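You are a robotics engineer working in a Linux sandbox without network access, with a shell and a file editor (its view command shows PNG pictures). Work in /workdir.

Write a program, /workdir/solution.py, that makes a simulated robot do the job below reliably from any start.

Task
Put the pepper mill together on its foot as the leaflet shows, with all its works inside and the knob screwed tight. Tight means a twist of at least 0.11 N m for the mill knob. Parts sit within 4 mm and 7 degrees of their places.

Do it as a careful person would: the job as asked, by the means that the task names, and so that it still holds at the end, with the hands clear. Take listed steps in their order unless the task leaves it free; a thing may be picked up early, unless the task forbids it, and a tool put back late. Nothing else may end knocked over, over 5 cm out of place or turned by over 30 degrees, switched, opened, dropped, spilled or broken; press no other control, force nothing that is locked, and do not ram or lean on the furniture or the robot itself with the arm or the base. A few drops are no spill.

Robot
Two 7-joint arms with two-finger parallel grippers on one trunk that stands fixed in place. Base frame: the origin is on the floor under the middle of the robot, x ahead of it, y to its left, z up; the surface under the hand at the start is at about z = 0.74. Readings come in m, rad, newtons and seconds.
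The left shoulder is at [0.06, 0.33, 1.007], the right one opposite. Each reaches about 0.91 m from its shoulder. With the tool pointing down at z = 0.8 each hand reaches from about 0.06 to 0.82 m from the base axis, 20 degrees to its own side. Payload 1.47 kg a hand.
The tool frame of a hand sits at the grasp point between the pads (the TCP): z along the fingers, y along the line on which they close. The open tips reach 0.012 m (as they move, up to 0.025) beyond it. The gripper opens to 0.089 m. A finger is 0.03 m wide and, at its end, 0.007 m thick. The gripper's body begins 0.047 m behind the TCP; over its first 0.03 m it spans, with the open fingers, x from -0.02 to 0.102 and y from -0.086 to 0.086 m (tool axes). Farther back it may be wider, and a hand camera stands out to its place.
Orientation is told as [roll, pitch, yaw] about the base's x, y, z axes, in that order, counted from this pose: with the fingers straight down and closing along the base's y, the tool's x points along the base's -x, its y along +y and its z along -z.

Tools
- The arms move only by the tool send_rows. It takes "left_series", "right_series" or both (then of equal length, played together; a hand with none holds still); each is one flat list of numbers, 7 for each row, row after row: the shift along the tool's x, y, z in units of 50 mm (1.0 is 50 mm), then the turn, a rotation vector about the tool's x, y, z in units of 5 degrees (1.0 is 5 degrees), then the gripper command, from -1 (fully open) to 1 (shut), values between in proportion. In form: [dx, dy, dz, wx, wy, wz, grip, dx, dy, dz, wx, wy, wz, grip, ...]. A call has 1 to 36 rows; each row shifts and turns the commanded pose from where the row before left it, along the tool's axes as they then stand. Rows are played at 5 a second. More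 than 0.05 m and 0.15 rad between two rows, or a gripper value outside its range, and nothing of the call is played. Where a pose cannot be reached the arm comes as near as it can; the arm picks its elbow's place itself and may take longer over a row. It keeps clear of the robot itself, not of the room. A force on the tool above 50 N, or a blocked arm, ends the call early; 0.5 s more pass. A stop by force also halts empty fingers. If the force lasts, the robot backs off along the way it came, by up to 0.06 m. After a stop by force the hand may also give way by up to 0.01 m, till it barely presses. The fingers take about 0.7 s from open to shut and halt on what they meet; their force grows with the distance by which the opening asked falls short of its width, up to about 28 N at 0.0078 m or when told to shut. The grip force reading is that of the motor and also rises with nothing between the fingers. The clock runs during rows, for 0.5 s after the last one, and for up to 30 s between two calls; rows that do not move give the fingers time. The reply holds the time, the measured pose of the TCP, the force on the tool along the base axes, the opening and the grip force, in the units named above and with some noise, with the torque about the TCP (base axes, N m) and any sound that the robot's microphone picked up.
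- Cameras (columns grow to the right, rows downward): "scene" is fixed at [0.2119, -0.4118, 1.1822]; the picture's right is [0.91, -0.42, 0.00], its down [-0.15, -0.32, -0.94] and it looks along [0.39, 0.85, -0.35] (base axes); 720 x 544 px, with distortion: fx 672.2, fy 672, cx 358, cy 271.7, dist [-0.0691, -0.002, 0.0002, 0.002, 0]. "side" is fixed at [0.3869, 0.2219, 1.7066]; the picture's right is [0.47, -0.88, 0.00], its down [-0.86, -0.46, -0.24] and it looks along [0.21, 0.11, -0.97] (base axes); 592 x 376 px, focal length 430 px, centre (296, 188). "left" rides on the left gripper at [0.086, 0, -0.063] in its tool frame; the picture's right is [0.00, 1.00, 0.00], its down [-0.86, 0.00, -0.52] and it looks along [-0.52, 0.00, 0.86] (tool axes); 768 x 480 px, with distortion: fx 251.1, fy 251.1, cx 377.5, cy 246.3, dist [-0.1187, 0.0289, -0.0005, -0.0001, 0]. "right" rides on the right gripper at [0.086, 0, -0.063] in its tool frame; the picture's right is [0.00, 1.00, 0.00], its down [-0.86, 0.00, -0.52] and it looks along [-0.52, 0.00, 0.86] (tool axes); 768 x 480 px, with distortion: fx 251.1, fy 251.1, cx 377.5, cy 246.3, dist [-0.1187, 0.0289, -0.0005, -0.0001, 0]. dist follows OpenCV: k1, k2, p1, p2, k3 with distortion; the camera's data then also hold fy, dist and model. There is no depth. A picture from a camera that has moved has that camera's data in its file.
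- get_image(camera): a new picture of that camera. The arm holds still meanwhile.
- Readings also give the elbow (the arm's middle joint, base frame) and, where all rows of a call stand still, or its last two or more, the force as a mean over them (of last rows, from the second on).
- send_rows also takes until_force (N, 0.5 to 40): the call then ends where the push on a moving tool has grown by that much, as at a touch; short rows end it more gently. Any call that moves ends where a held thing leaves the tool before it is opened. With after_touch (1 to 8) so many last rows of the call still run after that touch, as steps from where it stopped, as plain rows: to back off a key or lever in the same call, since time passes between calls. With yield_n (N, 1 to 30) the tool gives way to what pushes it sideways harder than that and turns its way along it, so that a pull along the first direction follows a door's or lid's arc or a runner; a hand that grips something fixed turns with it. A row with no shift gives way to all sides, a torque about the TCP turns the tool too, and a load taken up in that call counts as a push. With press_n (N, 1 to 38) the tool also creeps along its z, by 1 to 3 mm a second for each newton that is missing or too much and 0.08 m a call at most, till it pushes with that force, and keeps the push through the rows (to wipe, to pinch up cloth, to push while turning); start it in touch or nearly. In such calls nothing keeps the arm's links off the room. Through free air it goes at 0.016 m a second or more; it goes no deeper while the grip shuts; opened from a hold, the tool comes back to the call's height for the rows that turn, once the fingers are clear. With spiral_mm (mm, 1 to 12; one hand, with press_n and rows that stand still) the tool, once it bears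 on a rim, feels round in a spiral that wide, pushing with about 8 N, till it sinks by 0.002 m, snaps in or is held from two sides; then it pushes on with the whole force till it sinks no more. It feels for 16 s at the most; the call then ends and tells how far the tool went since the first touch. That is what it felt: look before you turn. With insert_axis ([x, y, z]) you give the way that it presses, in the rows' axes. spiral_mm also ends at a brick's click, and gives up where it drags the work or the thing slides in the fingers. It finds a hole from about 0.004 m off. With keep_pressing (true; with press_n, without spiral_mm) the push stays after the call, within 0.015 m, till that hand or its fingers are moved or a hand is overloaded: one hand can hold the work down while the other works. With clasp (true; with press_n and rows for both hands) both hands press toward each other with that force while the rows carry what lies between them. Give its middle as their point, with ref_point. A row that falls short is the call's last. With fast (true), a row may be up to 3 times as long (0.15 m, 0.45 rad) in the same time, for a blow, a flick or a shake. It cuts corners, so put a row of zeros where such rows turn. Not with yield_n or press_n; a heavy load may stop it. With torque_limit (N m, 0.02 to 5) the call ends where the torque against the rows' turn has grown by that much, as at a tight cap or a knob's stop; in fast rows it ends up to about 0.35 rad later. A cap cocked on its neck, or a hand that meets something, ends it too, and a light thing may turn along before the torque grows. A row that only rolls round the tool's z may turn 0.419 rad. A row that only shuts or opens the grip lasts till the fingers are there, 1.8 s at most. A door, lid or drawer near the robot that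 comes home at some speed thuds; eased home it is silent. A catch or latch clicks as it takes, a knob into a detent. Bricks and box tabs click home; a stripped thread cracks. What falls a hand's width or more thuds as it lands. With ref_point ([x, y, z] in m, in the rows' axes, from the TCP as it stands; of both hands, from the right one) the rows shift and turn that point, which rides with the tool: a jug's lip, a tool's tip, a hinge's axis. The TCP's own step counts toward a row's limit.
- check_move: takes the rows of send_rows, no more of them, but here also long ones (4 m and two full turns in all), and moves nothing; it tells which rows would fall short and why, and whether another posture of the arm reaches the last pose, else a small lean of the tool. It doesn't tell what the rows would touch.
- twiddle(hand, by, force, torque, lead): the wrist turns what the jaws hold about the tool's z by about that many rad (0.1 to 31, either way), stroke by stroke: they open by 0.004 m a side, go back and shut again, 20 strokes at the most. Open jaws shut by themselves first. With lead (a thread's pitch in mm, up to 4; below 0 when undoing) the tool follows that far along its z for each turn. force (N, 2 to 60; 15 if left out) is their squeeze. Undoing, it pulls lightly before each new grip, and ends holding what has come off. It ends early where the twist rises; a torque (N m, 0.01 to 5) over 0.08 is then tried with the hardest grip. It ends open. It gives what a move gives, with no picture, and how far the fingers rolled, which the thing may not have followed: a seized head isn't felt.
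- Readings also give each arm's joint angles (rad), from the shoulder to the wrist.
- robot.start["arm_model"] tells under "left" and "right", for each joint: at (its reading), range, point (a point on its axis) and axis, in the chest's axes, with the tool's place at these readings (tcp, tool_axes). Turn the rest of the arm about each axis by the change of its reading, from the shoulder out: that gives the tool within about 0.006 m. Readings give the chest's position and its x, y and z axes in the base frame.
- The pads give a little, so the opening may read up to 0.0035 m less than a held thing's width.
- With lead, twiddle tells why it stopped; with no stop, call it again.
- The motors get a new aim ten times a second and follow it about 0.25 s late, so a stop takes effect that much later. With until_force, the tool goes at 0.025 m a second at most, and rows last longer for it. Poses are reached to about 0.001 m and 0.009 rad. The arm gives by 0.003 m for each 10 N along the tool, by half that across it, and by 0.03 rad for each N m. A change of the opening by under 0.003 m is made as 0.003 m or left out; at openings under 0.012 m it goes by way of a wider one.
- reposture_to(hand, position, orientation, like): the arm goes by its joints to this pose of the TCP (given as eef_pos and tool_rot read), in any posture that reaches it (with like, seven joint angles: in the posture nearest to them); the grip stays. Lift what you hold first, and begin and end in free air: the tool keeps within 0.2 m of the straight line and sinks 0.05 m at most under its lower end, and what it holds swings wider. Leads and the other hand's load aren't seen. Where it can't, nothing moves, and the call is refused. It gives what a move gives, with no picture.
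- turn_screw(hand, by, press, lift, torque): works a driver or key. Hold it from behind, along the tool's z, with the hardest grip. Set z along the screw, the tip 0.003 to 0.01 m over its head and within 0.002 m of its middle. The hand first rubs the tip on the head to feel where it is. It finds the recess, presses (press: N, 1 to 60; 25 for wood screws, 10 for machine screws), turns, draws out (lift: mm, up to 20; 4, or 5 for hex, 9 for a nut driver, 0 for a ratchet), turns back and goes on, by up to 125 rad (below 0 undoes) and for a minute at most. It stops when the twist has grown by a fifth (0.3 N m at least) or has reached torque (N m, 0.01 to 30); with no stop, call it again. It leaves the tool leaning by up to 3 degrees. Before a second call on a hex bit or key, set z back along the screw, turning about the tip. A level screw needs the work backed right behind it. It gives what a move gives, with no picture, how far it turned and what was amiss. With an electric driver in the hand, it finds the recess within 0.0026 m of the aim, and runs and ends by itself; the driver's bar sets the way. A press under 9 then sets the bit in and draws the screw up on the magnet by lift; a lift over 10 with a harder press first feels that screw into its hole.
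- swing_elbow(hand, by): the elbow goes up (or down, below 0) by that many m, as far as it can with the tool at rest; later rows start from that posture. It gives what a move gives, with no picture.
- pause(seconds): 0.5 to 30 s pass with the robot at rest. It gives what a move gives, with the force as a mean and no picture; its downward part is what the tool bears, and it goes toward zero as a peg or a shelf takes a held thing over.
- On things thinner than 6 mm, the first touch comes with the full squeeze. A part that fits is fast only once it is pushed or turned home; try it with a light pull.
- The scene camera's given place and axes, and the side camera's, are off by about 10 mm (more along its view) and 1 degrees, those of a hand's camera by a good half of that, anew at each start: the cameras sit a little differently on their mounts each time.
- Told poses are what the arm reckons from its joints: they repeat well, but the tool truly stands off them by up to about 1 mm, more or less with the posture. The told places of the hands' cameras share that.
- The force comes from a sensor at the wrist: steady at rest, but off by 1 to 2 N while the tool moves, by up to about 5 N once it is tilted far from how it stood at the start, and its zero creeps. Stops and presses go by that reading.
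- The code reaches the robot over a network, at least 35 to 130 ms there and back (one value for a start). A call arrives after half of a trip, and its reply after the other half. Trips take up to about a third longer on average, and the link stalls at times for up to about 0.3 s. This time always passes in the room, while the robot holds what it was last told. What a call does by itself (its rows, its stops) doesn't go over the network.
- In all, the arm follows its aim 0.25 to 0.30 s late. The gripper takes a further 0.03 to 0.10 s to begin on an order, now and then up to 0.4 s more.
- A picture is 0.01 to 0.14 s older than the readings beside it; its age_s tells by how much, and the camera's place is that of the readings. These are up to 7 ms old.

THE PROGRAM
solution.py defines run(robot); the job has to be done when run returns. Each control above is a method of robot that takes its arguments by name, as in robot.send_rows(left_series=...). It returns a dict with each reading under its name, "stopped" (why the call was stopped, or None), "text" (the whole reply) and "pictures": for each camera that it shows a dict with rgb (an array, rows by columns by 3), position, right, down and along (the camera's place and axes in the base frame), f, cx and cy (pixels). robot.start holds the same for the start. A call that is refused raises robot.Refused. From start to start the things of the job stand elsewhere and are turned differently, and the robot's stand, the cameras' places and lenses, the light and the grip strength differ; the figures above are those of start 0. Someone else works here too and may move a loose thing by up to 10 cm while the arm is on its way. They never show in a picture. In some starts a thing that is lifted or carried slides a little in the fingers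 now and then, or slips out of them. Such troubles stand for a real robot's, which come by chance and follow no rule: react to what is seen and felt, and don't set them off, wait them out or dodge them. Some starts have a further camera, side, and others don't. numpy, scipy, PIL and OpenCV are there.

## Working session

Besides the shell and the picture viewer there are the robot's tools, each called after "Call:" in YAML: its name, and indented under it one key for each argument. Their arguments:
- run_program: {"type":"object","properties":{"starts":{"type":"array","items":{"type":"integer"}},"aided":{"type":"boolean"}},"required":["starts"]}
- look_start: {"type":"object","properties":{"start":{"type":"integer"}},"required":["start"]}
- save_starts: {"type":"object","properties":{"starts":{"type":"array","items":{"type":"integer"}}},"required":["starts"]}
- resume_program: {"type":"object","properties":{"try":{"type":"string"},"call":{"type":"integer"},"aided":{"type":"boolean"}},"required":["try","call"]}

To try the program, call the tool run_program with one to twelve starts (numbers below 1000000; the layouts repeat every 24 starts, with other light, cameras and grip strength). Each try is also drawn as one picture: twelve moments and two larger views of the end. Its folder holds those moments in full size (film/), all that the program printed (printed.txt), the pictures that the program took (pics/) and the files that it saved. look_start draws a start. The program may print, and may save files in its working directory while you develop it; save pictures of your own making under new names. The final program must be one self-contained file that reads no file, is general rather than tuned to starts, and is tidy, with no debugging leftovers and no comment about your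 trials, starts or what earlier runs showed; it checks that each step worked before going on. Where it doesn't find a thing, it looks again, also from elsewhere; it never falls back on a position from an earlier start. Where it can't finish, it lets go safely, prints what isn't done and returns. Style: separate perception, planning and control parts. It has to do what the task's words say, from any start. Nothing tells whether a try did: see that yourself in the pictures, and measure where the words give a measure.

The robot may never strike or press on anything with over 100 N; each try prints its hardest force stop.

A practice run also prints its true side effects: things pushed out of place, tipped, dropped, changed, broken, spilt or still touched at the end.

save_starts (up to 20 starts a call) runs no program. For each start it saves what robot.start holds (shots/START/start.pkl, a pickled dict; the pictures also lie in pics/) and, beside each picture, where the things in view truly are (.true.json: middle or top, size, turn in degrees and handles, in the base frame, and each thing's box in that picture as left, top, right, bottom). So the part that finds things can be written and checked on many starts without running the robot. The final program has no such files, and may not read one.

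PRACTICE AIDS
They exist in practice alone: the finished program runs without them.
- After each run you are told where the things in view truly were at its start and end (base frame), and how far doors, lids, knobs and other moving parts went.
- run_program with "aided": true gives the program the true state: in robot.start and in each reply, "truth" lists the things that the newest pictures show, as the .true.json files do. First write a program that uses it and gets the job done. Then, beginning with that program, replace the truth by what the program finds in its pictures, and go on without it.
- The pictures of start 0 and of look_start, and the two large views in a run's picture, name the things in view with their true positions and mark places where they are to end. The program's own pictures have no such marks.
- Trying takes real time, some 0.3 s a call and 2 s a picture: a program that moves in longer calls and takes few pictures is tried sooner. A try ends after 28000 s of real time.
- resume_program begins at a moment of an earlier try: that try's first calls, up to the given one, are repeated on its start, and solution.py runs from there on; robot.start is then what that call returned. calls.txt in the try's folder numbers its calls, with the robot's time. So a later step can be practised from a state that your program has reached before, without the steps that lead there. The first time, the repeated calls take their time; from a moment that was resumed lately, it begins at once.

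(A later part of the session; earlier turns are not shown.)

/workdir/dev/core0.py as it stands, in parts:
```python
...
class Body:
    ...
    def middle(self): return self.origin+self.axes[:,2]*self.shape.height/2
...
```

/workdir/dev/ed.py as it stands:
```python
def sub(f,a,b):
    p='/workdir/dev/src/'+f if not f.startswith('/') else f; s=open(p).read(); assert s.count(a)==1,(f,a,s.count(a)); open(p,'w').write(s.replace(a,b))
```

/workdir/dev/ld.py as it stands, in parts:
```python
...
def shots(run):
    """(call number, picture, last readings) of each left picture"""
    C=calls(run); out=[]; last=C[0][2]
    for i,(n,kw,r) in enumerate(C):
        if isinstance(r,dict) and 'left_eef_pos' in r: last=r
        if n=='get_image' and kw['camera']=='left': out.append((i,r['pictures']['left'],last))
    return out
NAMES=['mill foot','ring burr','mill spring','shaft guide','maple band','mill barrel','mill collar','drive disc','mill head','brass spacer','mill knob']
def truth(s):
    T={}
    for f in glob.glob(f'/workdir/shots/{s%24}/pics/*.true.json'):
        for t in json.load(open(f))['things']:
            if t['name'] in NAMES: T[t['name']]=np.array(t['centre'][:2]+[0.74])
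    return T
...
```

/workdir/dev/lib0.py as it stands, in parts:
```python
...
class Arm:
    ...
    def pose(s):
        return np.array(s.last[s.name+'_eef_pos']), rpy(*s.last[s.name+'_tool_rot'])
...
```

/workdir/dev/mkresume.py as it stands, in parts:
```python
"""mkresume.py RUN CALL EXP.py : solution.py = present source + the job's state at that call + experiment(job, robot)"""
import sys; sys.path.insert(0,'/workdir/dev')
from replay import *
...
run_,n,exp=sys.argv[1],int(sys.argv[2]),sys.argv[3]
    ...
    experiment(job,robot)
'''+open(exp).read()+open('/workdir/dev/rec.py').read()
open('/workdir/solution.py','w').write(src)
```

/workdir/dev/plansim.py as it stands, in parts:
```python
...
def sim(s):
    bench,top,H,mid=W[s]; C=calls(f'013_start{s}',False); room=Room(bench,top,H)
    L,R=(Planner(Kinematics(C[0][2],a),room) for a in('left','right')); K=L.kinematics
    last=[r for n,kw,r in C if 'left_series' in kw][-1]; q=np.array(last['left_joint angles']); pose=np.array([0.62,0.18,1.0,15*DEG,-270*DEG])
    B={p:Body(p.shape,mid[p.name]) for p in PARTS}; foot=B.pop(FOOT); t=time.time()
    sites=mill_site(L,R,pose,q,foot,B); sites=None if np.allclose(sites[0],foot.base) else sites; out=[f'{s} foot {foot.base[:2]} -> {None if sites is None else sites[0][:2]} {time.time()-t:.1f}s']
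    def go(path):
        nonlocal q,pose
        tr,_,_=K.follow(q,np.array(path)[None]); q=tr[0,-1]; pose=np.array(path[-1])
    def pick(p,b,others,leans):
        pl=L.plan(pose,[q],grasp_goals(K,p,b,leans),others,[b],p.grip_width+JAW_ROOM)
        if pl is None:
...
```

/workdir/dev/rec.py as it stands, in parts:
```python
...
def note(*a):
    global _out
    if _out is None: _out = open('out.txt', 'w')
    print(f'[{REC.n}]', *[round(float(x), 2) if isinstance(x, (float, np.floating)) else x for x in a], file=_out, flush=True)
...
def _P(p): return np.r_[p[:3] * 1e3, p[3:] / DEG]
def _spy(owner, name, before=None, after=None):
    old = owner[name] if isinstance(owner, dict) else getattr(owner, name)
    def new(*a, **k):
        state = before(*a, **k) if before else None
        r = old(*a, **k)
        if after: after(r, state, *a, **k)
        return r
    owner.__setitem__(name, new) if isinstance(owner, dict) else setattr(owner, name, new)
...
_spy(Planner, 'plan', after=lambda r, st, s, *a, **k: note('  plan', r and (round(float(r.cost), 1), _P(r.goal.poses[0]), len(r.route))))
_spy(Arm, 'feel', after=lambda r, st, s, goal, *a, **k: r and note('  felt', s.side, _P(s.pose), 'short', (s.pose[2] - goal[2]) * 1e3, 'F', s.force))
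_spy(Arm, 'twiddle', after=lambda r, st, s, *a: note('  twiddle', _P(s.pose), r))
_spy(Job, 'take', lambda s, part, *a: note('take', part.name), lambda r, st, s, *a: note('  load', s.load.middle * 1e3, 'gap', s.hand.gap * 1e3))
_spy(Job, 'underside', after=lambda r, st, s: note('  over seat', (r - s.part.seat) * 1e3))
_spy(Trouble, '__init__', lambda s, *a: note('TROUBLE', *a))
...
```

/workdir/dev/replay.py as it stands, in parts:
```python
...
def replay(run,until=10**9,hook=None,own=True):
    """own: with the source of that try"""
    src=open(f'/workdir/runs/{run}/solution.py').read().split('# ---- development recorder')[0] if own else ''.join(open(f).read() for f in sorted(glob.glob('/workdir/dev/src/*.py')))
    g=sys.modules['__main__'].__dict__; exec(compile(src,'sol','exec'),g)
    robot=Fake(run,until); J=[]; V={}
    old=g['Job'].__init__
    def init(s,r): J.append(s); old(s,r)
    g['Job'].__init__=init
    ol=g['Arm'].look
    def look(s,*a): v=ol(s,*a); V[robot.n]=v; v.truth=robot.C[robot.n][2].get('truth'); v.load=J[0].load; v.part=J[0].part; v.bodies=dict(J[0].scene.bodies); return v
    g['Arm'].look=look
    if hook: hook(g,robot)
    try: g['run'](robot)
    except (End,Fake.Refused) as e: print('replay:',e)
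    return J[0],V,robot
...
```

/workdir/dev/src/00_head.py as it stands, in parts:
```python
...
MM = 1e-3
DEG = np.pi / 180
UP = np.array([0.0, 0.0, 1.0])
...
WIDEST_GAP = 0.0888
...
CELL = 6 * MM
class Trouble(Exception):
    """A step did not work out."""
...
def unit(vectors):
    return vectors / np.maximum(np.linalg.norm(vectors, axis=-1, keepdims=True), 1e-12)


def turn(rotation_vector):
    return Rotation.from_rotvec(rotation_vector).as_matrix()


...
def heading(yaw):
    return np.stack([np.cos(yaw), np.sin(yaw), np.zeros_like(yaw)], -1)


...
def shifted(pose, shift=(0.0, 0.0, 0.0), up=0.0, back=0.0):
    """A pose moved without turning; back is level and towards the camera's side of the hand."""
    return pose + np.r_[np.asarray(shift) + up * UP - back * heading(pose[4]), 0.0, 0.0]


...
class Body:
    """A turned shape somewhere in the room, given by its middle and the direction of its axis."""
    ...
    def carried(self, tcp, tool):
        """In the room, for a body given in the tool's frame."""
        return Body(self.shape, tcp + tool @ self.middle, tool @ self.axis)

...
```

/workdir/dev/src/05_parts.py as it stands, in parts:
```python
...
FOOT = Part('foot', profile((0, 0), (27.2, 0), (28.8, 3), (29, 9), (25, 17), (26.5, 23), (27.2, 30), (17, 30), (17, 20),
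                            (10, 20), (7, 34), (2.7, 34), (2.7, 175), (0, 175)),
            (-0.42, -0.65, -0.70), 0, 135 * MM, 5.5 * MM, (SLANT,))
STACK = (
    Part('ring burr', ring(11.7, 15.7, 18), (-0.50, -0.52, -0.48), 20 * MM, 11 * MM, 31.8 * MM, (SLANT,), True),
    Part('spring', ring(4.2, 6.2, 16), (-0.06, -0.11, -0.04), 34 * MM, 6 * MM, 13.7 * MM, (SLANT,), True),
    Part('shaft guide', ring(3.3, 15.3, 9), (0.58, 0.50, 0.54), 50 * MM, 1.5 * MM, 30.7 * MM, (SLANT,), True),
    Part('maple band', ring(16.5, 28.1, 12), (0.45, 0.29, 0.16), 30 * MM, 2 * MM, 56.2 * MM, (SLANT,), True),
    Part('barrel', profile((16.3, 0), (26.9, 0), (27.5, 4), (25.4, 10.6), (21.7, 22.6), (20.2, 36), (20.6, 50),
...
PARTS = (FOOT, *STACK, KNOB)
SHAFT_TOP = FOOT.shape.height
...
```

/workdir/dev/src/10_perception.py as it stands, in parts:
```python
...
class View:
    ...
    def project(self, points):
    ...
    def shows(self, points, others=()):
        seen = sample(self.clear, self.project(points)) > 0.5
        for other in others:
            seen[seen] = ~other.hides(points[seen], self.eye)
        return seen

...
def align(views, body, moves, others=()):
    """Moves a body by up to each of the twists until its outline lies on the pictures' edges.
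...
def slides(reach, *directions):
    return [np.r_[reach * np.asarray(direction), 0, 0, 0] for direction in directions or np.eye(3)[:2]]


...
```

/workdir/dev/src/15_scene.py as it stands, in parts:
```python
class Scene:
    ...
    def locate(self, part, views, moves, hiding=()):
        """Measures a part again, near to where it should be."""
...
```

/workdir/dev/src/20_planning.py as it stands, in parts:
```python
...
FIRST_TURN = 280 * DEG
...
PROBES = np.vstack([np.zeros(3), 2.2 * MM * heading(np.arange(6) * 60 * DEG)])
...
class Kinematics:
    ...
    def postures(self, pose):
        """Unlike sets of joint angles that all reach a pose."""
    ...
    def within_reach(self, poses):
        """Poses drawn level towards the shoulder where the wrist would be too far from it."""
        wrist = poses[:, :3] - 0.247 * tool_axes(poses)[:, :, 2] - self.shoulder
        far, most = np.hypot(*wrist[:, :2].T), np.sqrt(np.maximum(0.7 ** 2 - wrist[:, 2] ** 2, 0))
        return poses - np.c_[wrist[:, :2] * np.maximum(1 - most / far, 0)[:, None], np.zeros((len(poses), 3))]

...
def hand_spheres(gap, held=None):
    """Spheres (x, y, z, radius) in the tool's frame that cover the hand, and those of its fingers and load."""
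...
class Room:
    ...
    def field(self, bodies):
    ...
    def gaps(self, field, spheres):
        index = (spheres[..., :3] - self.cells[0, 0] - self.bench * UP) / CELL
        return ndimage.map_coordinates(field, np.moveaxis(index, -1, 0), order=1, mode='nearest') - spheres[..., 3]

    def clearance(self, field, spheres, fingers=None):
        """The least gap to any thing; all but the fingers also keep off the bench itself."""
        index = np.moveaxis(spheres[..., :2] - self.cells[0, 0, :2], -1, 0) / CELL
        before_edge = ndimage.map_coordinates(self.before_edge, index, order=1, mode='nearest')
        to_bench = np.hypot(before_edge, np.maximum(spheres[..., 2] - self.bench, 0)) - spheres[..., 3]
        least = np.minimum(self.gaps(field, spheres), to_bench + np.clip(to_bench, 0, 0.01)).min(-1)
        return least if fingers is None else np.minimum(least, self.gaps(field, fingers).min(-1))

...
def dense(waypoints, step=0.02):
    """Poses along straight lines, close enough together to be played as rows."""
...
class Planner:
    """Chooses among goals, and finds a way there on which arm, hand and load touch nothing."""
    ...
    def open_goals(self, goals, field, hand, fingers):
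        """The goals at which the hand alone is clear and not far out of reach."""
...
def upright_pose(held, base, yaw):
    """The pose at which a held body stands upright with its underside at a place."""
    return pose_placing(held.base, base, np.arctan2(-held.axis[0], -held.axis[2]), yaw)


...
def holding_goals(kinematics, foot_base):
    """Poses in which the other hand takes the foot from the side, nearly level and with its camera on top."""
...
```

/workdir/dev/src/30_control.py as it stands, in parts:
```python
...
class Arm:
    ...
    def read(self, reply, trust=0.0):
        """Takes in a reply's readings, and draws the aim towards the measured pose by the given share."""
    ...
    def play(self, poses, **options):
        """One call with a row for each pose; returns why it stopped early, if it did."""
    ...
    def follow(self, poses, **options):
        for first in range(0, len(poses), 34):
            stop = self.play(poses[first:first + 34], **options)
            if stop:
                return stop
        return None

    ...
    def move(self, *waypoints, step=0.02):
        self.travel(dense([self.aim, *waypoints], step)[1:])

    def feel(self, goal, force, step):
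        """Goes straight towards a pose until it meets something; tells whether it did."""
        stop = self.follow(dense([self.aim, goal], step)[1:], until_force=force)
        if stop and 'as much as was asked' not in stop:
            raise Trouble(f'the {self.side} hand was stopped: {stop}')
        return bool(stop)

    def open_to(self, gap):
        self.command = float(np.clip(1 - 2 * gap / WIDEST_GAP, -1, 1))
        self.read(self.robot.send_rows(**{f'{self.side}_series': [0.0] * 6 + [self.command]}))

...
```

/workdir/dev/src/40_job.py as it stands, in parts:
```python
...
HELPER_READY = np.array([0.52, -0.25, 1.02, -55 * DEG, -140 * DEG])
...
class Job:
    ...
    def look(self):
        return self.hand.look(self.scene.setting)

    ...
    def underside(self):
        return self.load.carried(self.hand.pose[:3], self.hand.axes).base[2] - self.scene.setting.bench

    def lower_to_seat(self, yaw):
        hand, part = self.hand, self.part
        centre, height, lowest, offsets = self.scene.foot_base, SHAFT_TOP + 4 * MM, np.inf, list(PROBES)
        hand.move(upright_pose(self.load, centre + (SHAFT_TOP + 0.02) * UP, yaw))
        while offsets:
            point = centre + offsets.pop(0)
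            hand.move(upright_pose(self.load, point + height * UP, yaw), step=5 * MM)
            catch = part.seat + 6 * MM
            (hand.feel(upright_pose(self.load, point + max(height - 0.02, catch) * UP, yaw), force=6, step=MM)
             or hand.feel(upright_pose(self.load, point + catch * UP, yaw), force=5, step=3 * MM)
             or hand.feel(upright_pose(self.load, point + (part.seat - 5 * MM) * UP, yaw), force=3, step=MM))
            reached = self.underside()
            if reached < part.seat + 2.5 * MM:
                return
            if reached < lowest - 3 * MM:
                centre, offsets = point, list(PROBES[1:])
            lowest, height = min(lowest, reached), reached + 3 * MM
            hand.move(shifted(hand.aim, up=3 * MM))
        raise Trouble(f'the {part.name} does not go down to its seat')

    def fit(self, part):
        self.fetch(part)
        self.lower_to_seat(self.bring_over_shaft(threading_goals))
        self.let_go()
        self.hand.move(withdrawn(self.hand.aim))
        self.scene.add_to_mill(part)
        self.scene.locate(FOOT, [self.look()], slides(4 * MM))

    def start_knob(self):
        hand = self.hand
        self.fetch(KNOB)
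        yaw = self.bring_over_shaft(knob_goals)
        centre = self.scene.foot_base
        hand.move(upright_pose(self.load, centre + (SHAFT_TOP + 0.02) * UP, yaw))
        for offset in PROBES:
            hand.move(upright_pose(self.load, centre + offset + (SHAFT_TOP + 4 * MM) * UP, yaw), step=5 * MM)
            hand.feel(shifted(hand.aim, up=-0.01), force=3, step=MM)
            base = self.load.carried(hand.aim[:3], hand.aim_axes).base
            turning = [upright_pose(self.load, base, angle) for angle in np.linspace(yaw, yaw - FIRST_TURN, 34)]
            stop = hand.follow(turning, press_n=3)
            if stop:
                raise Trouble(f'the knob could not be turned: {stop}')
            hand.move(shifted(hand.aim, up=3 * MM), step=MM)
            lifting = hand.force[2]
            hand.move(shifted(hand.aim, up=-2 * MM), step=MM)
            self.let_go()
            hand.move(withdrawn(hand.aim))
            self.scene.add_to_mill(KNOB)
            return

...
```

```bash
cd /workdir
python3 - <<'E'
import sys,re; sys.path.insert(0,'/workdir/dev')
from ed import sub
p='/workdir/dev/src/40_job.py'; s=open(p).read()
a=s.index("    def lower_to_seat"); b=s.index("    def fit(")
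s=s[:a]+'''    def sink(self, goal):
        """Lowers the held part until it bears on something, slowly wherever it may."""
        hand, top = self.hand, max([35 * MM] + [part.seat + part.shape.height for part in self.scene.fitted])
        for height, step in ((SHAFT_TOP - 14 * MM, 0.6 * MM), (top + 5 * MM, 3 * MM), (goal, 0.6 * MM)):
            way = self.underside() - max(height, goal)
            if way > MM and hand.feel(shifted(hand.aim, up=-way), force=2.5 if step < MM else 5, step=step):
                return

    def lower_to_seat(self, yaw):
        hand, part = self.hand, self.part
        hand.move(upright_pose(self.load, self.scene.foot_base + (SHAFT_TOP + 0.02) * UP, yaw))
        height = SHAFT_TOP + 4 * MM
        for offset in PROBES:
            hand.move(upright_pose(self.load, self.scene.foot_base + offset + height * UP, yaw), step=5 * MM)
            for _ in range(4):
                self.sink(part.seat - 6 * MM)
                height = self.underside()
                if height > part.seat + 3 * MM:
                    hand.stir()
                if not part.seat + 3 * MM < self.underside() < height - 2 * MM:
                    break
            view = self.look()
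            self.scene.locate(FOOT, [view], slides(4 * MM), [self.load.carried(view.tcp, view.tool)])
            if self.underside() < part.seat + 3 * MM:
                return
            height = self.underside() + 3 * MM
            hand.move(shifted(hand.aim, up=3 * MM))
        raise Trouble(f'the {part.name} does not go down to its seat')

'''+s[b:]
open(p,'w').write(s)
sub('30_control.py',"    def open_to(self, gap):",'''    def press(self, poses):
        """Follows poses while pressing lightly downwards."""
        stop = self.play(poses, press_n=2.5, insert_axis=(-UP @ self.aim_axes).tolist())
        if stop:
            raise Trouble(f'the {self.side} hand was stopped: {stop}')

    def stir(self):
        """Rubs what the hand holds in a small spiral on what it bears on, so that it drops in where it fits."""
        share = np.sqrt(np.arange(1, 32) / 31)
        spiral = np.vstack([share[:, None] * heading(5 * np.pi * share), [(-0.6, 0, 0), (-0.3, 0, 0), (0, 0, 0)]])
        self.press([shifted(self.aim, 3.2 * MM * point) for point in spiral])

    def open_to(self, gap):''')
sub('40_job.py',"""            stop = hand.follow(turning, press_n=3)
            if stop:
                raise Trouble(f'the knob could not be turned: {stop}')
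""","""            hand.press(turning[1:18])
            hand.press([np.r_[pose[:2], hand.aim[2], pose[3:]] for pose in turning[18:]])
""")
sub('40_job.py',"np.linspace(yaw, yaw - FIRST_TURN, 34)]","np.linspace(yaw, yaw - FIRST_TURN, 40)]")
sub('/workdir/dev/rec.py',"_spy(Job, 'underside', after=lambda r, st, s: note('  over seat', (r - s.part.seat) * 1e3))","""_spy(Job, 'sink', after=lambda r, st, s, *a: note('  sunk to seat +', (s.underside() - s.part.seat) * 1e3, 'at', s.load.carried(s.hand.pose[:3], s.hand.axes).base[:2] * 1e3))
_spy(Arm, 'press', after=lambda r, st, s, *a: note('  pressed', _P(s.pose), s.force))""")
sub('/workdir/dev/rec.py',"_spy(Arm, 'feel', after=lambda r, st, s, goal, *a, **k: r and note","_spy(Arm, 'feel', after=lambda r, st, s, goal, *a, **k: r and k.get('force', 9) > 2.5 and note")
E
sh dev/build.sh
```

```text
(no output)
```

Call:
run_program:
  starts: [0]
  aided: true

```text
start 0: the program ran to its end; ended at 594 s after 260 calls; force stops 0; side effects: none; picture: runs/018_start0/film.png
truly, at the start (base frame, m): mill foot middle [0.503, 0.34, 0.827], turned -74.0 degrees; ring burr middle [0.756, 0.231, 0.749], turned -83.0 degrees; mill spring middle [0.672, 0.323, 0.748], turned -67.0 degrees; shaft guide middle [0.571, 0.276, 0.744], turned 179.0 degrees; maple band middle [0.747, 0.375, 0.746], turned 28.0 degrees; mill barrel middle [0.542, 0.134, 0.775], turned -126.0 degrees; mill collar middle [0.635, 0.074, 0.748], turned -151.0 degrees; drive disc middle [0.624, 0.305, 0.744], turned -75.0 degrees; mill head middle [0.633, 0.518, 0.759], turned -94.0 degrees; brass spacer middle [0.686, 0.256, 0.744], turned 31.0 degrees; mill knob middle [0.648, 0.187, 0.75], turned 121.0 degrees; cork collar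 middle [0.58, -0.118, 0.744], turned -90.0 degrees; clamp knob middle [0.555, -0.21, 0.749], turned -90.0 degrees; rim pad middle [0.73, -0.128, 0.744], turned -90.0 degrees; clamp knob middle [0.555, -0.276, 0.749], turned -90.0 degrees; tea light holder middle [0.61, 0.667, 0.749], turned -90.0 degrees
truly, at the end (base frame, m): mill foot middle [0.533, 0.224, 0.827], turned -82.0 degrees; ring burr middle [0.533, 0.224, 0.769], turned -149.0 degrees; shaft guide middle [0.532, 0.224, 0.794], turned 168.0 degrees; maple band middle [0.534, 0.224, 0.776], turned -66.0 degrees; mill barrel middle [0.533, 0.224, 0.817], turned -155.0 degrees; mill collar middle [0.533, 0.224, 0.854], turned -147.0 degrees; drive disc middle [0.533, 0.225, 0.866], turned -91.0 degrees; mill head middle [0.533, 0.225, 0.881], turned 178.0 degrees; brass spacer middle [0.533, 0.225, 0.904], turned -2.0 degrees; mill knob middle [0.533, 0.224, 0.923], turned 43.0 degrees; pepper mill leaflet middle [0.872, 0.294, 0.887], turned -90.0 degrees; cork collar middle [0.58, -0.118, 0.744], turned -90.0 degrees; small tenoned bowl middle [0.595, -0.731, 0.77], turned -90.0 degrees; rim pad middle [0.73, -0.128, 0.744], turned -90.0 degrees
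truly, parts that move: gift box inner wall turns from 90 (shut) to 0 (open) degrees: 0 at the start, 0 to 0 on the way, 0 at the end; gift box wall top turns from 90 (shut) to 0 (open) degrees: -0 at the start, -0 to -0 on the way, -0 at the end; gift box front wall turns from 90 (shut) to 0 (open) degrees: -0 at the start, -0 to -0 on the way, -0 at the end
the right hand cannot reach the foot
CRASH ics, part, self.scene.bodies[part], leans)
                                               ~~~~~~~~~~~~~~~~~^^^^^^
KeyError: Part(name='knob', shape=<<run_path>.Lathe object at 0x7fe515e34d70>, colour=(0.04, 0.01, 0.04), seat=0.168, grip_height=0.004, grip_width=0.0218, leans=(0,), reversible=False)
```

```bash
cd /workdir; cut -c1-200 runs/018_start0/out.txt | sed 's/array//g' | tail -n +28 | head -120
```

```text
[72]   locate foot [529.2 224. ] by [ 1. -0.  0.] like 0.68
[72]   plan (0.8, ([ 574.7,  277.3,  821.5,   38. , -131.2]), 53)
[72] take shaft guide
[76]   locate shaft guide [571.8 273. ] by [-0.7 -1.8  0. ] like 0.56
[79]   locate shaft guide [574. 275.] by [2.2 2.1 2.5] like 0.71
[82]   load [14.3 -0.1 19.3] gap 30.5
[82]   plan (0.5, ([ 536.8,  238.1,  967.4,   37.9, -117.7]), 13)
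[84]   locate foot [529.5 222.9] by [ 0.2 -1.2  0. ] like 0.67
[87]   sunk to seat + 126.45 at [529.5 223.2]
[88]   pressed [ 529.1  223.9  907.    37.9 -117.7] [ 0.5  0.  -0.5]
[90]   sunk to seat + 2.45 at [529.  223.4]
[91]   locate foot [527.2 219.7] by [-2.2 -3.2  0. ] like 0.5
[94]   locate foot [527.2 219.8] by [-0.1  0.1  0. ] like 0.55
[94]   plan (0.5, ([746.9, 374.1, 822.1,  38. , -21.4]), 17)
[94] take maple band
[97]   locate maple band [752.8 373.5] by [ 4.5 -0.   0. ] like 0.43
[100]   locate maple band [748.9 375.1] by [-3.8  1.6  2.2] like 0.44
[103]   load [14.9  0.8 15.3] gap 56.4
[103]   plan (0.5, ([526. , 232.8, 966.1,  38.1, -88.3]), 25)
[105]   locate foot [529.6 221.9] by [2.4 2.2 0. ] like 0.67
[111]   sunk to seat + 8.53 at [530.2 223. ]
[112]   pressed [529.1 220.9 797.6  38.4 -88.3] [-1.1  1.   1.2]
[113]   locate foot [528.6 221.7] by [-1.  -0.2  0. ] like 0.38
[116]   locate foot [528.5 219.8] by [-0.1 -1.9  0. ] like 0.41
[116]   plan (0.5, ([ 543.3,  131. ,  881.2,   38. , -257.2]), 44)
[116] take barrel
[120]   locate barrel [542.5 135.5] by [-0.3  2.3  0. ] like 0.58
[123]   locate barrel [542.8 133.3] by [ 0.3 -2.3  2.1] like 0.67
[126]   load [21.5  0.8 28. ] gap 47.5
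[126]   plan (0.7, ([ 532.7,  204.5, 1009.1,   38.1, -258.2]), 12)
[128]   locate foot [528.  222.3] by [-0.5  2.5  0. ] like 0.7
[134]   sunk to seat + 2.31 at [528.5 221.8]
[135]   locate foot [527.3 224.2] by [-0.7  1.8  0. ] like 0.51
[138]   locate foot [527.8 224.4] by [0.5 0.3 0. ] like 0.58
[138]   plan (0.2, ([ 634.3,   72.2,  826.9,   38. , -319. ]), 11)
[138] take collar
[141]   locate collar [639.7  76.2] by [3.9 2.7 0. ] like 0.7
[144]   locate collar [639.1  76. ] by [-0.6 -0.2  0.5] like 0.46
[147]   load [14.7  1.8 22. ] gap 50.8
[147]   plan (0.5, ([ 524.3,  207.4,  973.3,   37.9, -287.7]), 19)
[149]   locate foot [529.2 222.7] by [ 1.4 -1.8  0. ] like 0.59
[154]   sunk to seat + 3.65 at [529.3 222.6]
[155]   pressed [ 529.8  220.4  878.9   37.9 -287.6] [-2.1  2.4  3.5]
[156]   locate foot [528.4 222.3] by [-0.8 -0.4  0. ] like 0.5
[159]   locate foot [529.2 223.5] by [0.8 1.2 0. ] like 0.5
[159]   plan (0.2, ([ 625.8,  303.6,  816.6,    0. , -247.7]), 23)
[159] take drive disc
[162]   locate drive disc [625.4 305.8] by [-0.4  2.3  0. ] like 0.82
[165]   locate drive disc [625.4 305.1] by [ 0.  -0.8  1.7] like 0.72
[168]   load [-0.5  0.5 22. ] gap 27.5
[168]   plan (0.5, ([ 529.9,  223.4,  964.9,   -0.1, -237.8]), 18)
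[170]   locate foot [528.7 221.6] by [-0.5 -1.9  0. ] like 0.64
[173]   sunk to seat + 54.08 at [529.3 220.9]
[174]   pressed [ 530.1  221.1  941.3   -0.2 -237.6] [0.3 1.5 2.8]
[175]   locate foot [527.  221.3] by [-1.7 -0.3  0. ] like 0.56
[178]   sunk to seat + 52.67 at [528.8 221.7]
[179]   pressed [ 529.3  221.3  904.5   -0.2 -238.1] [-0.5  1.5 -0.1]
[181]   sunk to seat + 1.07 at [528.3 221.8]
[182]   locate foot [528.9 221.3] by [ 1.9 -0.1  0. ] like 0.57
[185]   locate foot [528.6 221.8] by [-0.3  0.5  0. ] like 0.6
[185]   plan (0.4, ([ 635. ,  517.4,  843.4,    0. , -147. ]), 25)
[185] take head
[188]   locate head [633.6 516.7] by [-1.4 -0.7  0. ] like 0.67
[191]   locate head [635.8 517.6] by [2.2 0.9 2.8] like 0.72
[194]   load [2.5 0.7 6.4] gap 55.6
[194]   plan (0.4, ([ 526.8,  223.6,  964.2,    0.1, -208. ]), 27)
[196]   locate foot [527.9 221.5] by [-0.6 -0.3  0. ] like 0.57
[201]   sunk to seat + 2.1 at [528.  221.8]
[202]   locate foot [527.8 221.6] by [-0.1  0.1  0. ] like 0.49
[205]   locate foot [527.6 222. ] by [-0.2  0.4  0. ] like 0.51
[205]   plan (0.4, ([ 686.8,  254.6,  816.9,    0. , -251.9]), 20)
[205] take brass spacer
[208]   locate brass spacer [687.1 257.1] by [0.2 2.5 0. ] like 0.84
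[211]   locate brass spacer [687.1 256.3] by [ 0.1 -0.8  1.7] like 0.71
[214]   load [ 0.7  0.8 22.4] gap 20.0
[214]   plan (0.5, ([ 528.2,  222.8,  965.3,    0. , -258. ]), 20)
[216]   locate foot [528.6 222.4] by [1.  0.4 0. ] like 0.55
[219]   sunk to seat + 14.76 at [529.2 221.7]
[220]   pressed [ 529.3  223.3  926.2   -0.1 -257.9] [-1.7  1.4  2.6]
[221]   locate foot [528.8 222.2] by [ 0.2 -0.2  0. ] like 0.56
[224]   locate foot [528.6 222.2] by [-0.2 -0.   0. ] like 0.66
[224]   plan (0.2, ([ 650.8,  183.2,  828.3,    0. , -258.9]), 16)
[224] take knob
[227]   locate knob [650.4 186.7] by [-0.4  3.4  0. ] like 0.46
[230]   locate knob [649.9 185.1] by [-0.4 -1.6  3.1] like 0.54
[233]   load [ 1.   0.9 16.6] gap 21.9
[233]   plan (0.8, ([528.3, 221. , 965.3,   0.2, -58. ]), 47)
[236]   locate foot [530.2 221. ] by [ 1.7 -1.2  0. ] like 0.54
[239]   felt left [530.6 219.9 942.7   0.2 -58.2] short 8.4 F [-1.   0.8  0.6]
[240]   pressed [ 529.3  221.2  941.2    0.5 -180. ] [-1.7  0.7  2.9]
[241]   pressed [ 531.4  221.4  940.9    0.6 -338. ] [-0.2  1.2  2.8]
[245]   plan None
[245] TROUBLE the right hand cannot reach the foot
[260] Traceback (most recent call last):
  File "solution.py", line 1367, in run
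    try: _run(REC)
         ~~~~^^^^^
  File "solution.py", line 1309, in run
    return job.work()
           ~~~~~~~~^^
  File "solution.py", line 1300, in work
    self.start_knob()
    ~~~~~~~~~~~~~~~^^
  File "solution.py", line 1242, in start_knob
    self.fetch(KNOB)
    ~~~~~~~~~~^^^^^^
  File "solution.py", line 1172, in fetch
    plan = self.grasp_plan(part, part.leans)
  File "solution.py", line 1118, in grasp_plan
    goals = grasp_goals(self.kinematics, part, self.scene.bodies[part], leans)
                                               ~~~~~~~~~~~~~~~~~^^^^^^
KeyError: Part(name='knob', shape=<<run_path>.Lathe object at 0x7fe515e34d70>, colour=(0.04, 0.01, 0.04), seat=0.168, grip_height=0.004, grip_width=0.0218, leans=(0,), reversible=False)

[260] cpu 22.73 calls 260
```

```bash
cd /workdir; head -27 runs/018_start0/out.txt | cut -c1-150 | sed 's/array//g'; cat > /tmp/a.py <<'E'
import sys; sys.path.insert(0,'/workdir/dev')
from replay import *
for run in ('014_start0','015_start0','018_start0'):
    J,V,R=replay(run,16); s=J.scene.setting; print(s.mount[:3]*1e3,s.mount[3:]/DEG,s.bench)
J,V,R=replay('018_start0',245)
for n,v in V.items():
    if n>20: print(n,[(np.array(t['centre'])*1e3,t['tilt']) for t in v.truth if t['name']=='mill foot'][:1],end=' ')
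for n in range(239,246): print(R.C[n][2]['left_eef_pos'],R.C[n][2].get('left_mean force'),R.C[n][2]['left_wrist_torque'])
E
python3 /tmp/a.py | sed 's/array//g'
```

```text
[15]   plan (0.1, ([ 511.7,  333. ,  982.9,   38. , -223.8]), 10)
[15] take foot
[18]   locate foot [504.1 338.9] by [-0.9 -0.5  0. ] like 0.68
[21]   locate foot [504.  338.6] by [-0.1 -0.3  0.4] like 0.68
[24]   load [36.9  0.4 61.4] gap 5.7
[24]   plan (0.2, ([ 538. ,  220.6,  927.5,   38. , -207.7]), 6)
[27]   felt left [ 538.1  221.1  897.9   38.1 -207.7] short 4.48 F [-0.8  0.1 -0.3]
[29]   plan (0.8, ([ 755.2,  227.1,  830.5,   38. , -313.2]), 29)
[29] take ring burr
[32]   locate ring burr [756.9 230.8] by [-0.5  1.2  0. ] like 0.53
[35]   locate ring burr [756.8 230.7] by [-0.1 -0.1  0.3] like 0.53
[38]   load [16.8  0.7 26.2] gap 31.6
[38]   plan (0.5, ([ 512.4,  219.4,  978.9,   37.9, -347.7]), 23)
[40]   locate foot [530.7 225.3] by [0.7 1.3 0. ] like 0.65
[46]   sunk to seat + 10.28 at [530.8 225.5]
[47]   pressed [ 527.2  223.8  800.    37.9 -347.5] [-1.2  1.   1. ]
[48]   locate foot [530.1 225.9] by [-0.7  0.6  0. ] like 0.62
[51]   locate foot [531.4 225.6] by [ 1.3 -0.4  0. ] like 0.66
[51]   plan (0.5, ([ 670.8,  322.2,  828.8,   38. , -355.7]), 28)
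[51] take spring
[54]   locate spring [673.7 322.6] by [-0.7  0.1  0. ] like 0.6
[57]   locate spring [674.7 322.6] by [ 1.   0.1 -0.4] like 0.53
[60]   load [13.4  1.  25.1] gap 13.5
[60]   plan (0.4, ([ 512.9,  216.8,  974.9,   38.2, -337.5]), 20)
[62]   locate foot [530.4 225.2] by [-1.  -0.3  0. ] like 0.69
[68]   sunk to seat + -0.66 at [528.  224.3]
[69]   locate foot [528.2 224.1] by [-2.2 -1.1  0. ] like 0.64
replay: end
[7.5  4.1  7.42] [ 0.03 -0.09 -0.19] 0.7383992485411669
replay: end
[7.56 4.04 7.19] [ 0.01 -0.09 -0.2 ] 0.7384677664126602
replay: end
[7.75 3.51 6.59] [-0.11 -0.14 -0.15] 0.7388688362516059
the right hand cannot reach the foot
replay: end
21 [(([503., 340., 827.]), 0)] 23 [(([503., 339., 828.]), 0)] 32 [(([529., 226., 827.]), 0)] 35 [(([529., 226., 827.]), 0)] 37 [(([529., 226., 827.]), 0)] 40 [(([529., 226., 827.]), 0)] 48 [(([529., 226., 827.]), 0)] 51 [(([529., 226., 827.]), 0)] 54 [(([529., 226., 827.]), 0)] 57 [(([529., 226., 827.]), 0)] 59 [(([529., 226., 827.]), 0)] 62 [(([529., 226., 827.]), 0)] 69 [(([527., 224., 827.]), 0)] 72 [(([527., 224., 827.]), 0)] 76 [(([527., 224., 827.]), 0)] 79 [(([527., 224., 827.]), 0)] 81 [(([527., 224., 827.]), 0)] 84 [(([527., 224., 827.]), 0)] 91 [(([527., 223., 827.]), 0)] 94 [(([527., 223., 827.]), 0)] 97 [(([527., 223., 827.]), 0)] 100 [(([527., 223., 827.]), 0)] 102 [(([527., 223., 827.]), 0)] 105 [(([527., 223., 827.]), 0)] 113 [(([526., 223., 827.]), 0)] 116 [(([527., 223., 827.]), 0)] 120 [(([527., 223., 827.]), 0)] 123 [(([527., 223., 827.]), 0)] 125 [(([527., 223., 827.]), 0)] 128 [(([527., 223., 827.]), 0)] 135 [(([527., 223., 827.]), 0)] 138 [(([527., 223., 827.]), 0)] 141 [(([527., 223., 827.]), 0)] 144 [(([527., 223., 827.]), 0)] 146 [(([527., 223., 827.]), 0)] 149 [(([527., 223., 827.]),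 0)] 156 [(([527., 223., 828.]), 0)] 159 [(([527., 223., 827.]), 0)] 162 [(([527., 223., 827.]), 0)] 165 [(([527., 223., 827.]), 0)] 167 [(([527., 223., 827.]), 0)] 170 [(([527., 223., 827.]), 0)] 175 [(([526., 222., 828.]), 1)] 182 [(([527., 222., 828.]), 0)] 185 [(([527., 223., 827.]), 0)] 188 [(([527., 223., 827.]), 0)] 191 [(([527., 223., 827.]), 0)] 193 [(([527., 223., 827.]), 0)] 196 [(([527., 223., 827.]), 0)] 202 [(([527., 223., 827.]), 0)] 205 [(([527., 223., 827.]), 0)] 208 [(([527., 223., 827.]), 0)] 211 [(([527., 223., 827.]), 0)] 213 [(([527., 223., 827.]), 0)] 216 [(([527., 223., 827.]), 0)] 221 [(([527., 223., 828.]), 0)] 224 [(([527., 223., 827.]), 0)] 227 [(([527., 223., 827.]), 0)] 230 [(([527., 223., 827.]), 0)] 232 [(([527., 223., 827.]), 0)] 236 [(([527., 223., 827.]), 0)] [0.5298, 0.2198, 0.9426] None [-0.09, -0.12, -0.01]
[0.5285, 0.2211, 0.9411] [-1.66, 0.7, 2.89] [-0.09, -0.08, 0.01]
[0.5306, 0.2213, 0.9408] [-0.19, 1.24, 2.82] [-0.12, -0.16, 0.01]
[0.5306, 0.2211, 0.9421] [-0.98, 0.68, -3.5] [-0.12, -0.14, -0.01]
[0.5304, 0.2212, 0.9409] [-0.97, 1.0, -1.37] [-0.08, -0.13, -0.01]
[0.5304, 0.2212, 0.9409] [-0.93, 0.89, -0.22] [-0.12, -0.11, -0.01]
[0.5309, 0.2213, 1.0109] [-0.97, 0.8, 0.24] [-0.13, -0.12, 0.0]
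```

```bash
cd /workdir; cat > dev/camerr.py <<'E'
import sys; sys.path.insert(0,'/workdir/dev')
from replay import *
run_=sys.argv[1]; J,V,R=replay(run_); T=truth(int(run_.split('start')[1])); T={p:T[n] for p,n in zip(PARTS,NAMES)}
for n,v in V.items():
    S=[]
    for p in STACK:
        if p.name=='spring' or (v.bodies and p not in v.bodies): continue
        b=Body(p.shape,T[p]+UP*p.shape.height/2); oth=[o for q,o in v.bodies.items() if q is not p]+([v.load.carried(v.tcp,v.tool)] if v.load else [])
        d=np.linalg.norm(b.middle-v.eye)
        if d>0.42 or not v.shows(b.middle[None],oth)[0]: continue
        way=unit(b.middle-v.eye); e1=unit(np.cross(way,UP+0.01)); b2,sup=align([v],b,slides(4*MM,e1,np.cross(way,e1)),oth)
        if sup>0.45: S.append((b.middle,v.project(b2.middle),d))
    if len(S)<4: continue
    P=np.array([s[0] for s in S]); U=np.array([s[1] for s in S]); D=np.array([s[2] for s in S])
    def f(x,rot=True): return np.r_[((v.project((P-v.eye)@turn(x[3:]*MM).T+v.eye+x[:3]*MM)-U)/np.hypot(0.25,0.3e-3*251/D)[:,None]).ravel(),x[3:]/4]
    r=least_squares(f,np.zeros(6),loss='soft_l1'); last=[c for c in R.C[:n] if isinstance(c[2],dict) and 'left_eef_pos' in c[2]][-1][2]
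    print(n,len(S),r.x.round(1),'res %.1f'%r.fun.std(),'off',((v.tcp-last['left_eef_pos'])*1e3).round(1),np.round(last['left_joint angles'],1))
E
python3 dev/camerr.py 018_start0
```

```text
the right hand cannot reach the footTraceback (most recent call last):
  File "/workdir/dev/camerr.py", line 3, in <module>
    run_=sys.argv[1]; J,V,R=replay(run_); T=truth(int(run_.split('start')[1])); T={p:T[n] for p,n in zip(PARTS,NAMES)}
                            ~~~~~~^^^^^^
  File "/workdir/dev/replay.py", line 29, in replay
    try: g['run'](robot)
         ~~~~~~~~^^^^^^^
  File "sol", line 1309, in run
  File "sol", line 1300, in work
  File "sol", line 1242, in start_knob
  File "sol", line 1172, in fetch
  File "sol", line 1118, in grasp_plan
KeyError: Part(name='knob', shape=<__main__.Lathe object at 0x7f27d493e210>, colour=(0.04, 0.01, 0.04), seat=0.168, grip_height=0.004, grip_width=0.0218, leans=(0,), reversible=False)
```

```bash
cd /workdir; sed -i "s/except (End,Fake.Refused) as e: print('replay:',e)/except (End,Exception) as e: print('replay:',repr(e)[:80])/" dev/replay.py; python3 dev/camerr.py 018_start0 | awk 'NR<12 || NR%2==0'
```

```text
the right hand cannot reach the foot
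replay: KeyError(Part(name='knob', shape=<__main__.Lathe object at 0x7f18da9da210>, colo
3 4 [ 2.2 -0.7 -1.5 -0.5  1.4 -2.3] res 0.5 off [ 0.9  0.2 -0.1] [-0.8  0.6  0.8  1.3 -0.4  1.4  2.6]
5 5 [ 1.3 -1.4 -1.2 -0.7 -1.1 -0.1] res 0.4 off [ 0.9 -0.2  0.6] [-1.1  0.7  1.2  1.4 -0.2  1.4  1.5]
9 5 [ 0.3 -0.4 -1.8 -0.8 -0.2 -2.8] res 0.6 off [ 1.  -0.2  0.1] [-0.3  0.6  1.1  1.5 -0.9  1.3  1.3]
11 7 [ 1.8 -1.8 -0.8  1.8  1.5 -2.6] res 0.6 off [1.  0.  0.2] [-1.2  0.5  1.5  1.9 -0.8  0.9  0.6]
13 5 [ 1.9 -1.3 -1.4  0.1  0.2 -2. ] res 0.5 off [0.7 0.1 0.3] [-1.6  0.9  1.6  1.8 -0.8  1.1 -0.2]
15 5 [-0.4 -0.2 -1.4 -3.1 -2.2 -5.2] res 0.6 off [ 1.  -0.1  0.2] [-0.4  0.8  1.3  1.3 -1.   1.8 -0.8]
32 5 [ 0.1 -0.1 -0.8  0.4  1.3 -5.3] res 0.6 off [ 1.2 -0.1  0.6] [-0.3  1.   0.9  1.4 -1.5  1.2 -1.3]
35 4 [-0.1 -0.3 -0.7  0.1  0.3 -5.9] res 0.5 off [1.3 0.3 0.5] [-0.3  1.1  0.9  1.4 -1.6  1.2 -1.2]
37 4 [-0.   0.5 -1.1  0.9  0.  -5.2] res 0.6 off [1.2 0.3 0.4] [-0.3  1.1  0.9  1.4 -1.6  1.2 -1.2]
40 4 [ 1.9 -1.6 -1.   2.5  1.3 -3.4] res 0.4 off [ 1.2 -0.   0.2] [-1.6  0.7  2.1  2.5 -1.4  1.  -1.6]
51 4 [ 1.3 -0.7 -0.7 -0.9 -0.9 -2.1] res 0.4 off [ 1.2 -0.   0.3] [-1.3  0.5  1.6  2.6 -1.9  0.8 -1.1]
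72 4 [ 3.2 -2.  -0.6  0.3  1.3  3.1] res 2.8 off [ 1.1 -0.1  0.4] [-1.1  0.3  1.6  2.6 -1.6  0.8 -1. ]
94 4 [ 3.2 -1.5  1.6  2.7  0.9 -4.3] res 0.6 off [0.9 0.  0.2] [-2.4 -0.9  2.   1.7  1.2  1.8  0.4]
```

```bash
cd /workdir; cat > /tmp/a.py <<'E'
import sys; sys.path.insert(0,'/workdir/dev')
from replay import *
J,V,R=replay('018_start0',245); K=J.helper_kinematics; room=J.room; pl=Planner(K,room); hand,fing=hand_spheres(WIDEST_GAP)
goals=holding_goals(K,J.scene.foot_base); f=room.field([])
for g in goals:
    p=np.array(g.poses); print(np.degrees(p[0,4]).round(),room.clearance(f,carried(hand,p))*1e3,room.gaps(f,carried(fing,p)).min(1)*1e3,np.abs(K.within_reach(p)-p).max())
g=pl.open_goals(goals,f,hand,fing); print(len(g))
for q in K.postures(HELPER_READY):
    out=[]
    for gg in g[::2]:
        path=dense([HELPER_READY,*gg.poses])[None]; tr,e,arm=K.follow(q,path); out.append('%.2f/%.0f'%(e.min(),room.clearance(f,arm[0]).min()*1e3))
    print(q,out)
print(np.argwhere(room.top)[:,0].min()*CELL+0.35, J.scene.foot_base)
E
python3 /tmp/a.py
```

```text
the right hand cannot reach the foot
replay: End('end')
-180.0 [93.04 43.07 24.99] [275.51 257.93 243.87] 0.0
-172.0 [86.34 36.95 24.99] [260.54 247.96 241.83] 0.0
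-164.0 [78.29 30.75 24.68] [245.05 238.79 238.55] 0.0
-156.0 [69.68 26.08 23.63] [229.89 229.24 234.4 ] 0.0
-148.0 [61.73 24.99 22.59] [214.75 217.88 231.64] 0.0
-140.0 [56.24 24.99  7.49] [197.83 208.15 230.33] 0.0
-132.0 [54.99 24.34 -6.49] [182.79 200.46 230.53] 0.0
-124.0 [ 51.97  18.03 -16.7 ] [170.46 195.2  232.25] 0.0
-116.0 [ 33.47  -9.53 -18.87] [161.69 192.68 235.4 ] 0.0
-108.0 [ 21.73 -18.87 -18.87] [157.22 193.06 235.9 ] 0.0
-100.0 [ 21.13 -18.87 -18.87] [157.49 196.29 232.89] 0.0
6
[ 0.82 -0.54 -0.67  2.62  0.92  0.22 -1.46] ['-291.02/-42', '-189.02/-12', '-127.44/29']
[ 2.26  0.58 -2.39  2.55  1.58  0.95 -1.78] ['-54.74/62', '-16.15/66', '-39.94/66']
[-1.71  0.61  1.82  2.14 -3.05 -0.39  2.28] ['-0.21/76', '-1.13/66', '-0.23/51']
[-1.33  1.35  2.13  2.33  1.69 -0.93 -2.61] ['-48.85/73', '-17.08/66', '0.03/51']
[ 1.07 -0.74 -1.03  2.69 -0.05  0.1  -0.73] ['-291.48/-43', '-189.19/-12', '-127.44/29']
[-1.91  0.98  1.87  2.61 -0.98  0.25 -0.03] ['-34.68/76', '-0.19/66', '-0.22/51']
[-1.81  0.42  1.69  2.21 -2.38 -0.46  1.59] ['-0.22/76', '-0.24/66', '-6.67/51']
[-0.86 -0.03  0.53  2.32 -1.77 -0.81  1.11] ['-37.55/75', '0.03/66', '0.10/51']
[-2.05 -0.93  1.37  2.31 -1.29 -1.65  1.15] ['-0.23/76', '-0.20/66', '-0.04/51']
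[-1.63 -0.1   1.27  2.32 -1.72 -0.89  1.09] ['-0.25/76', '-7.27/73', '0.38/51']
[-2.07  0.74  2.12  2.69 -0.01  0.1  -0.76] ['-37.52/67', '-0.25/66', '-0.24/51']
[-2.59  0.45  2.7   2.58  1.16  0.35 -1.62] ['-134.84/62', '-128.76/66', '-105.60/67']
[ 1.81  0.05 -2.16  2.32 -1.76 -0.84  1.1 ] ['-0.80/76', '-0.54/66', '-127.44/29']
[ 1.43 -0.61 -1.33  2.14 -3.04 -0.39  2.27] ['-0.21/76', '-78.10/-4', '-53.41/7']
[-0.65 -0.49  0.58  2.55  1.51  0.81 -1.77] ['-54.78/62', '-24.52/66', '-56.42/75']
[ 2.72  0.03 -3.05  2.32 -1.78 -0.8   1.11] ['-291.30/-42', '-189.17/-12', '-127.44/29']
[ 1.31 -1.17 -1.3   2.57 -1.24  0.41  0.13] ['-142.70/-6', '-77.98/-4', '-53.32/7']
[ 2.86  0.41 -2.86  2.55  1.43  0.66 -1.75] ['-54.74/62', '-51.95/66', '-153.98/1']
[-0.12 -0.03 -0.21  2.32 -1.79 -0.8   1.12] ['-52.90/75', '0.20/66', '0.21/51']
[ 1.37  0.18 -1.76  2.33 -1.67 -0.96  1.07] ['-0.24/76', '-0.22/66', '0.39/51']
[ 1.69 -1.15 -1.06  2.31  1.86 -0.72 -2.69] ['-290.24/-42', '-188.91/-12', '-127.44/29']
[ 1.09  0.92 -1.77  2.31 -1.29 -1.64  1.15] ['-0.23/76', '-0.20/66', '-0.04/51']
[ 1.19 -0.89 -1.23  2.64 -0.77  0.17 -0.19] ['-52.58/75', '-0.20/66', '-127.44/29']
[ 1.93  0.84 -2.19  2.55  1.71  1.26 -1.76] ['-68.56/38', '-5.03/66', '-25.49/66']
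[ 0.52 -0.04 -0.84  2.31 -1.81 -0.77  1.13] ['-31.22/71', '0.30/66', '0.34/51']
[-1.69  0.65  1.86  2.14  3.05 -0.39  2.46] ['-148.81/-43', '-147.79/-8', '-96.61/22']
[-2.64  0.04  2.32  2.31 -1.81 -0.78  1.13] ['-29.43/64', '-0.05/66', '0.02/51']
[ 1.9  -1.48 -0.98  2.33  1.6  -1.07 -2.6 ] ['-289.06/-39', '-188.69/-12', '-127.44/29']
[ 1.19 -0.21 -1.44  2.28 -2.   -0.61  1.25] ['-142.94/-6', '-77.98/-4', '-53.32/7']
[ 2.36  0.03 -2.7   2.32 -1.78 -0.81  1.11] ['-291.34/-43', '-189.17/-12', '-127.44/29']
[ 1.51 -0.81 -1.16  2.2   2.48 -0.44  3.05] ['-161.93/76', '-148.73/66', '-103.67/58']
[-2.16  0.65  2.28  2.67  0.49  0.12 -1.13] ['-56.24/75', '-0.40/66', '-0.23/51']
[-1.23 -0.04  0.89  2.32 -1.76 -0.83  1.1 ] ['-6.79/78', '-0.27/66', '0.08/51']
[-1.25 -0.88  0.97  2.55  1.73  1.31 -1.75] ['-73.28/49', '-3.54/66', '-23.73/75']
0.476 [0.53 0.22 0.74]
```

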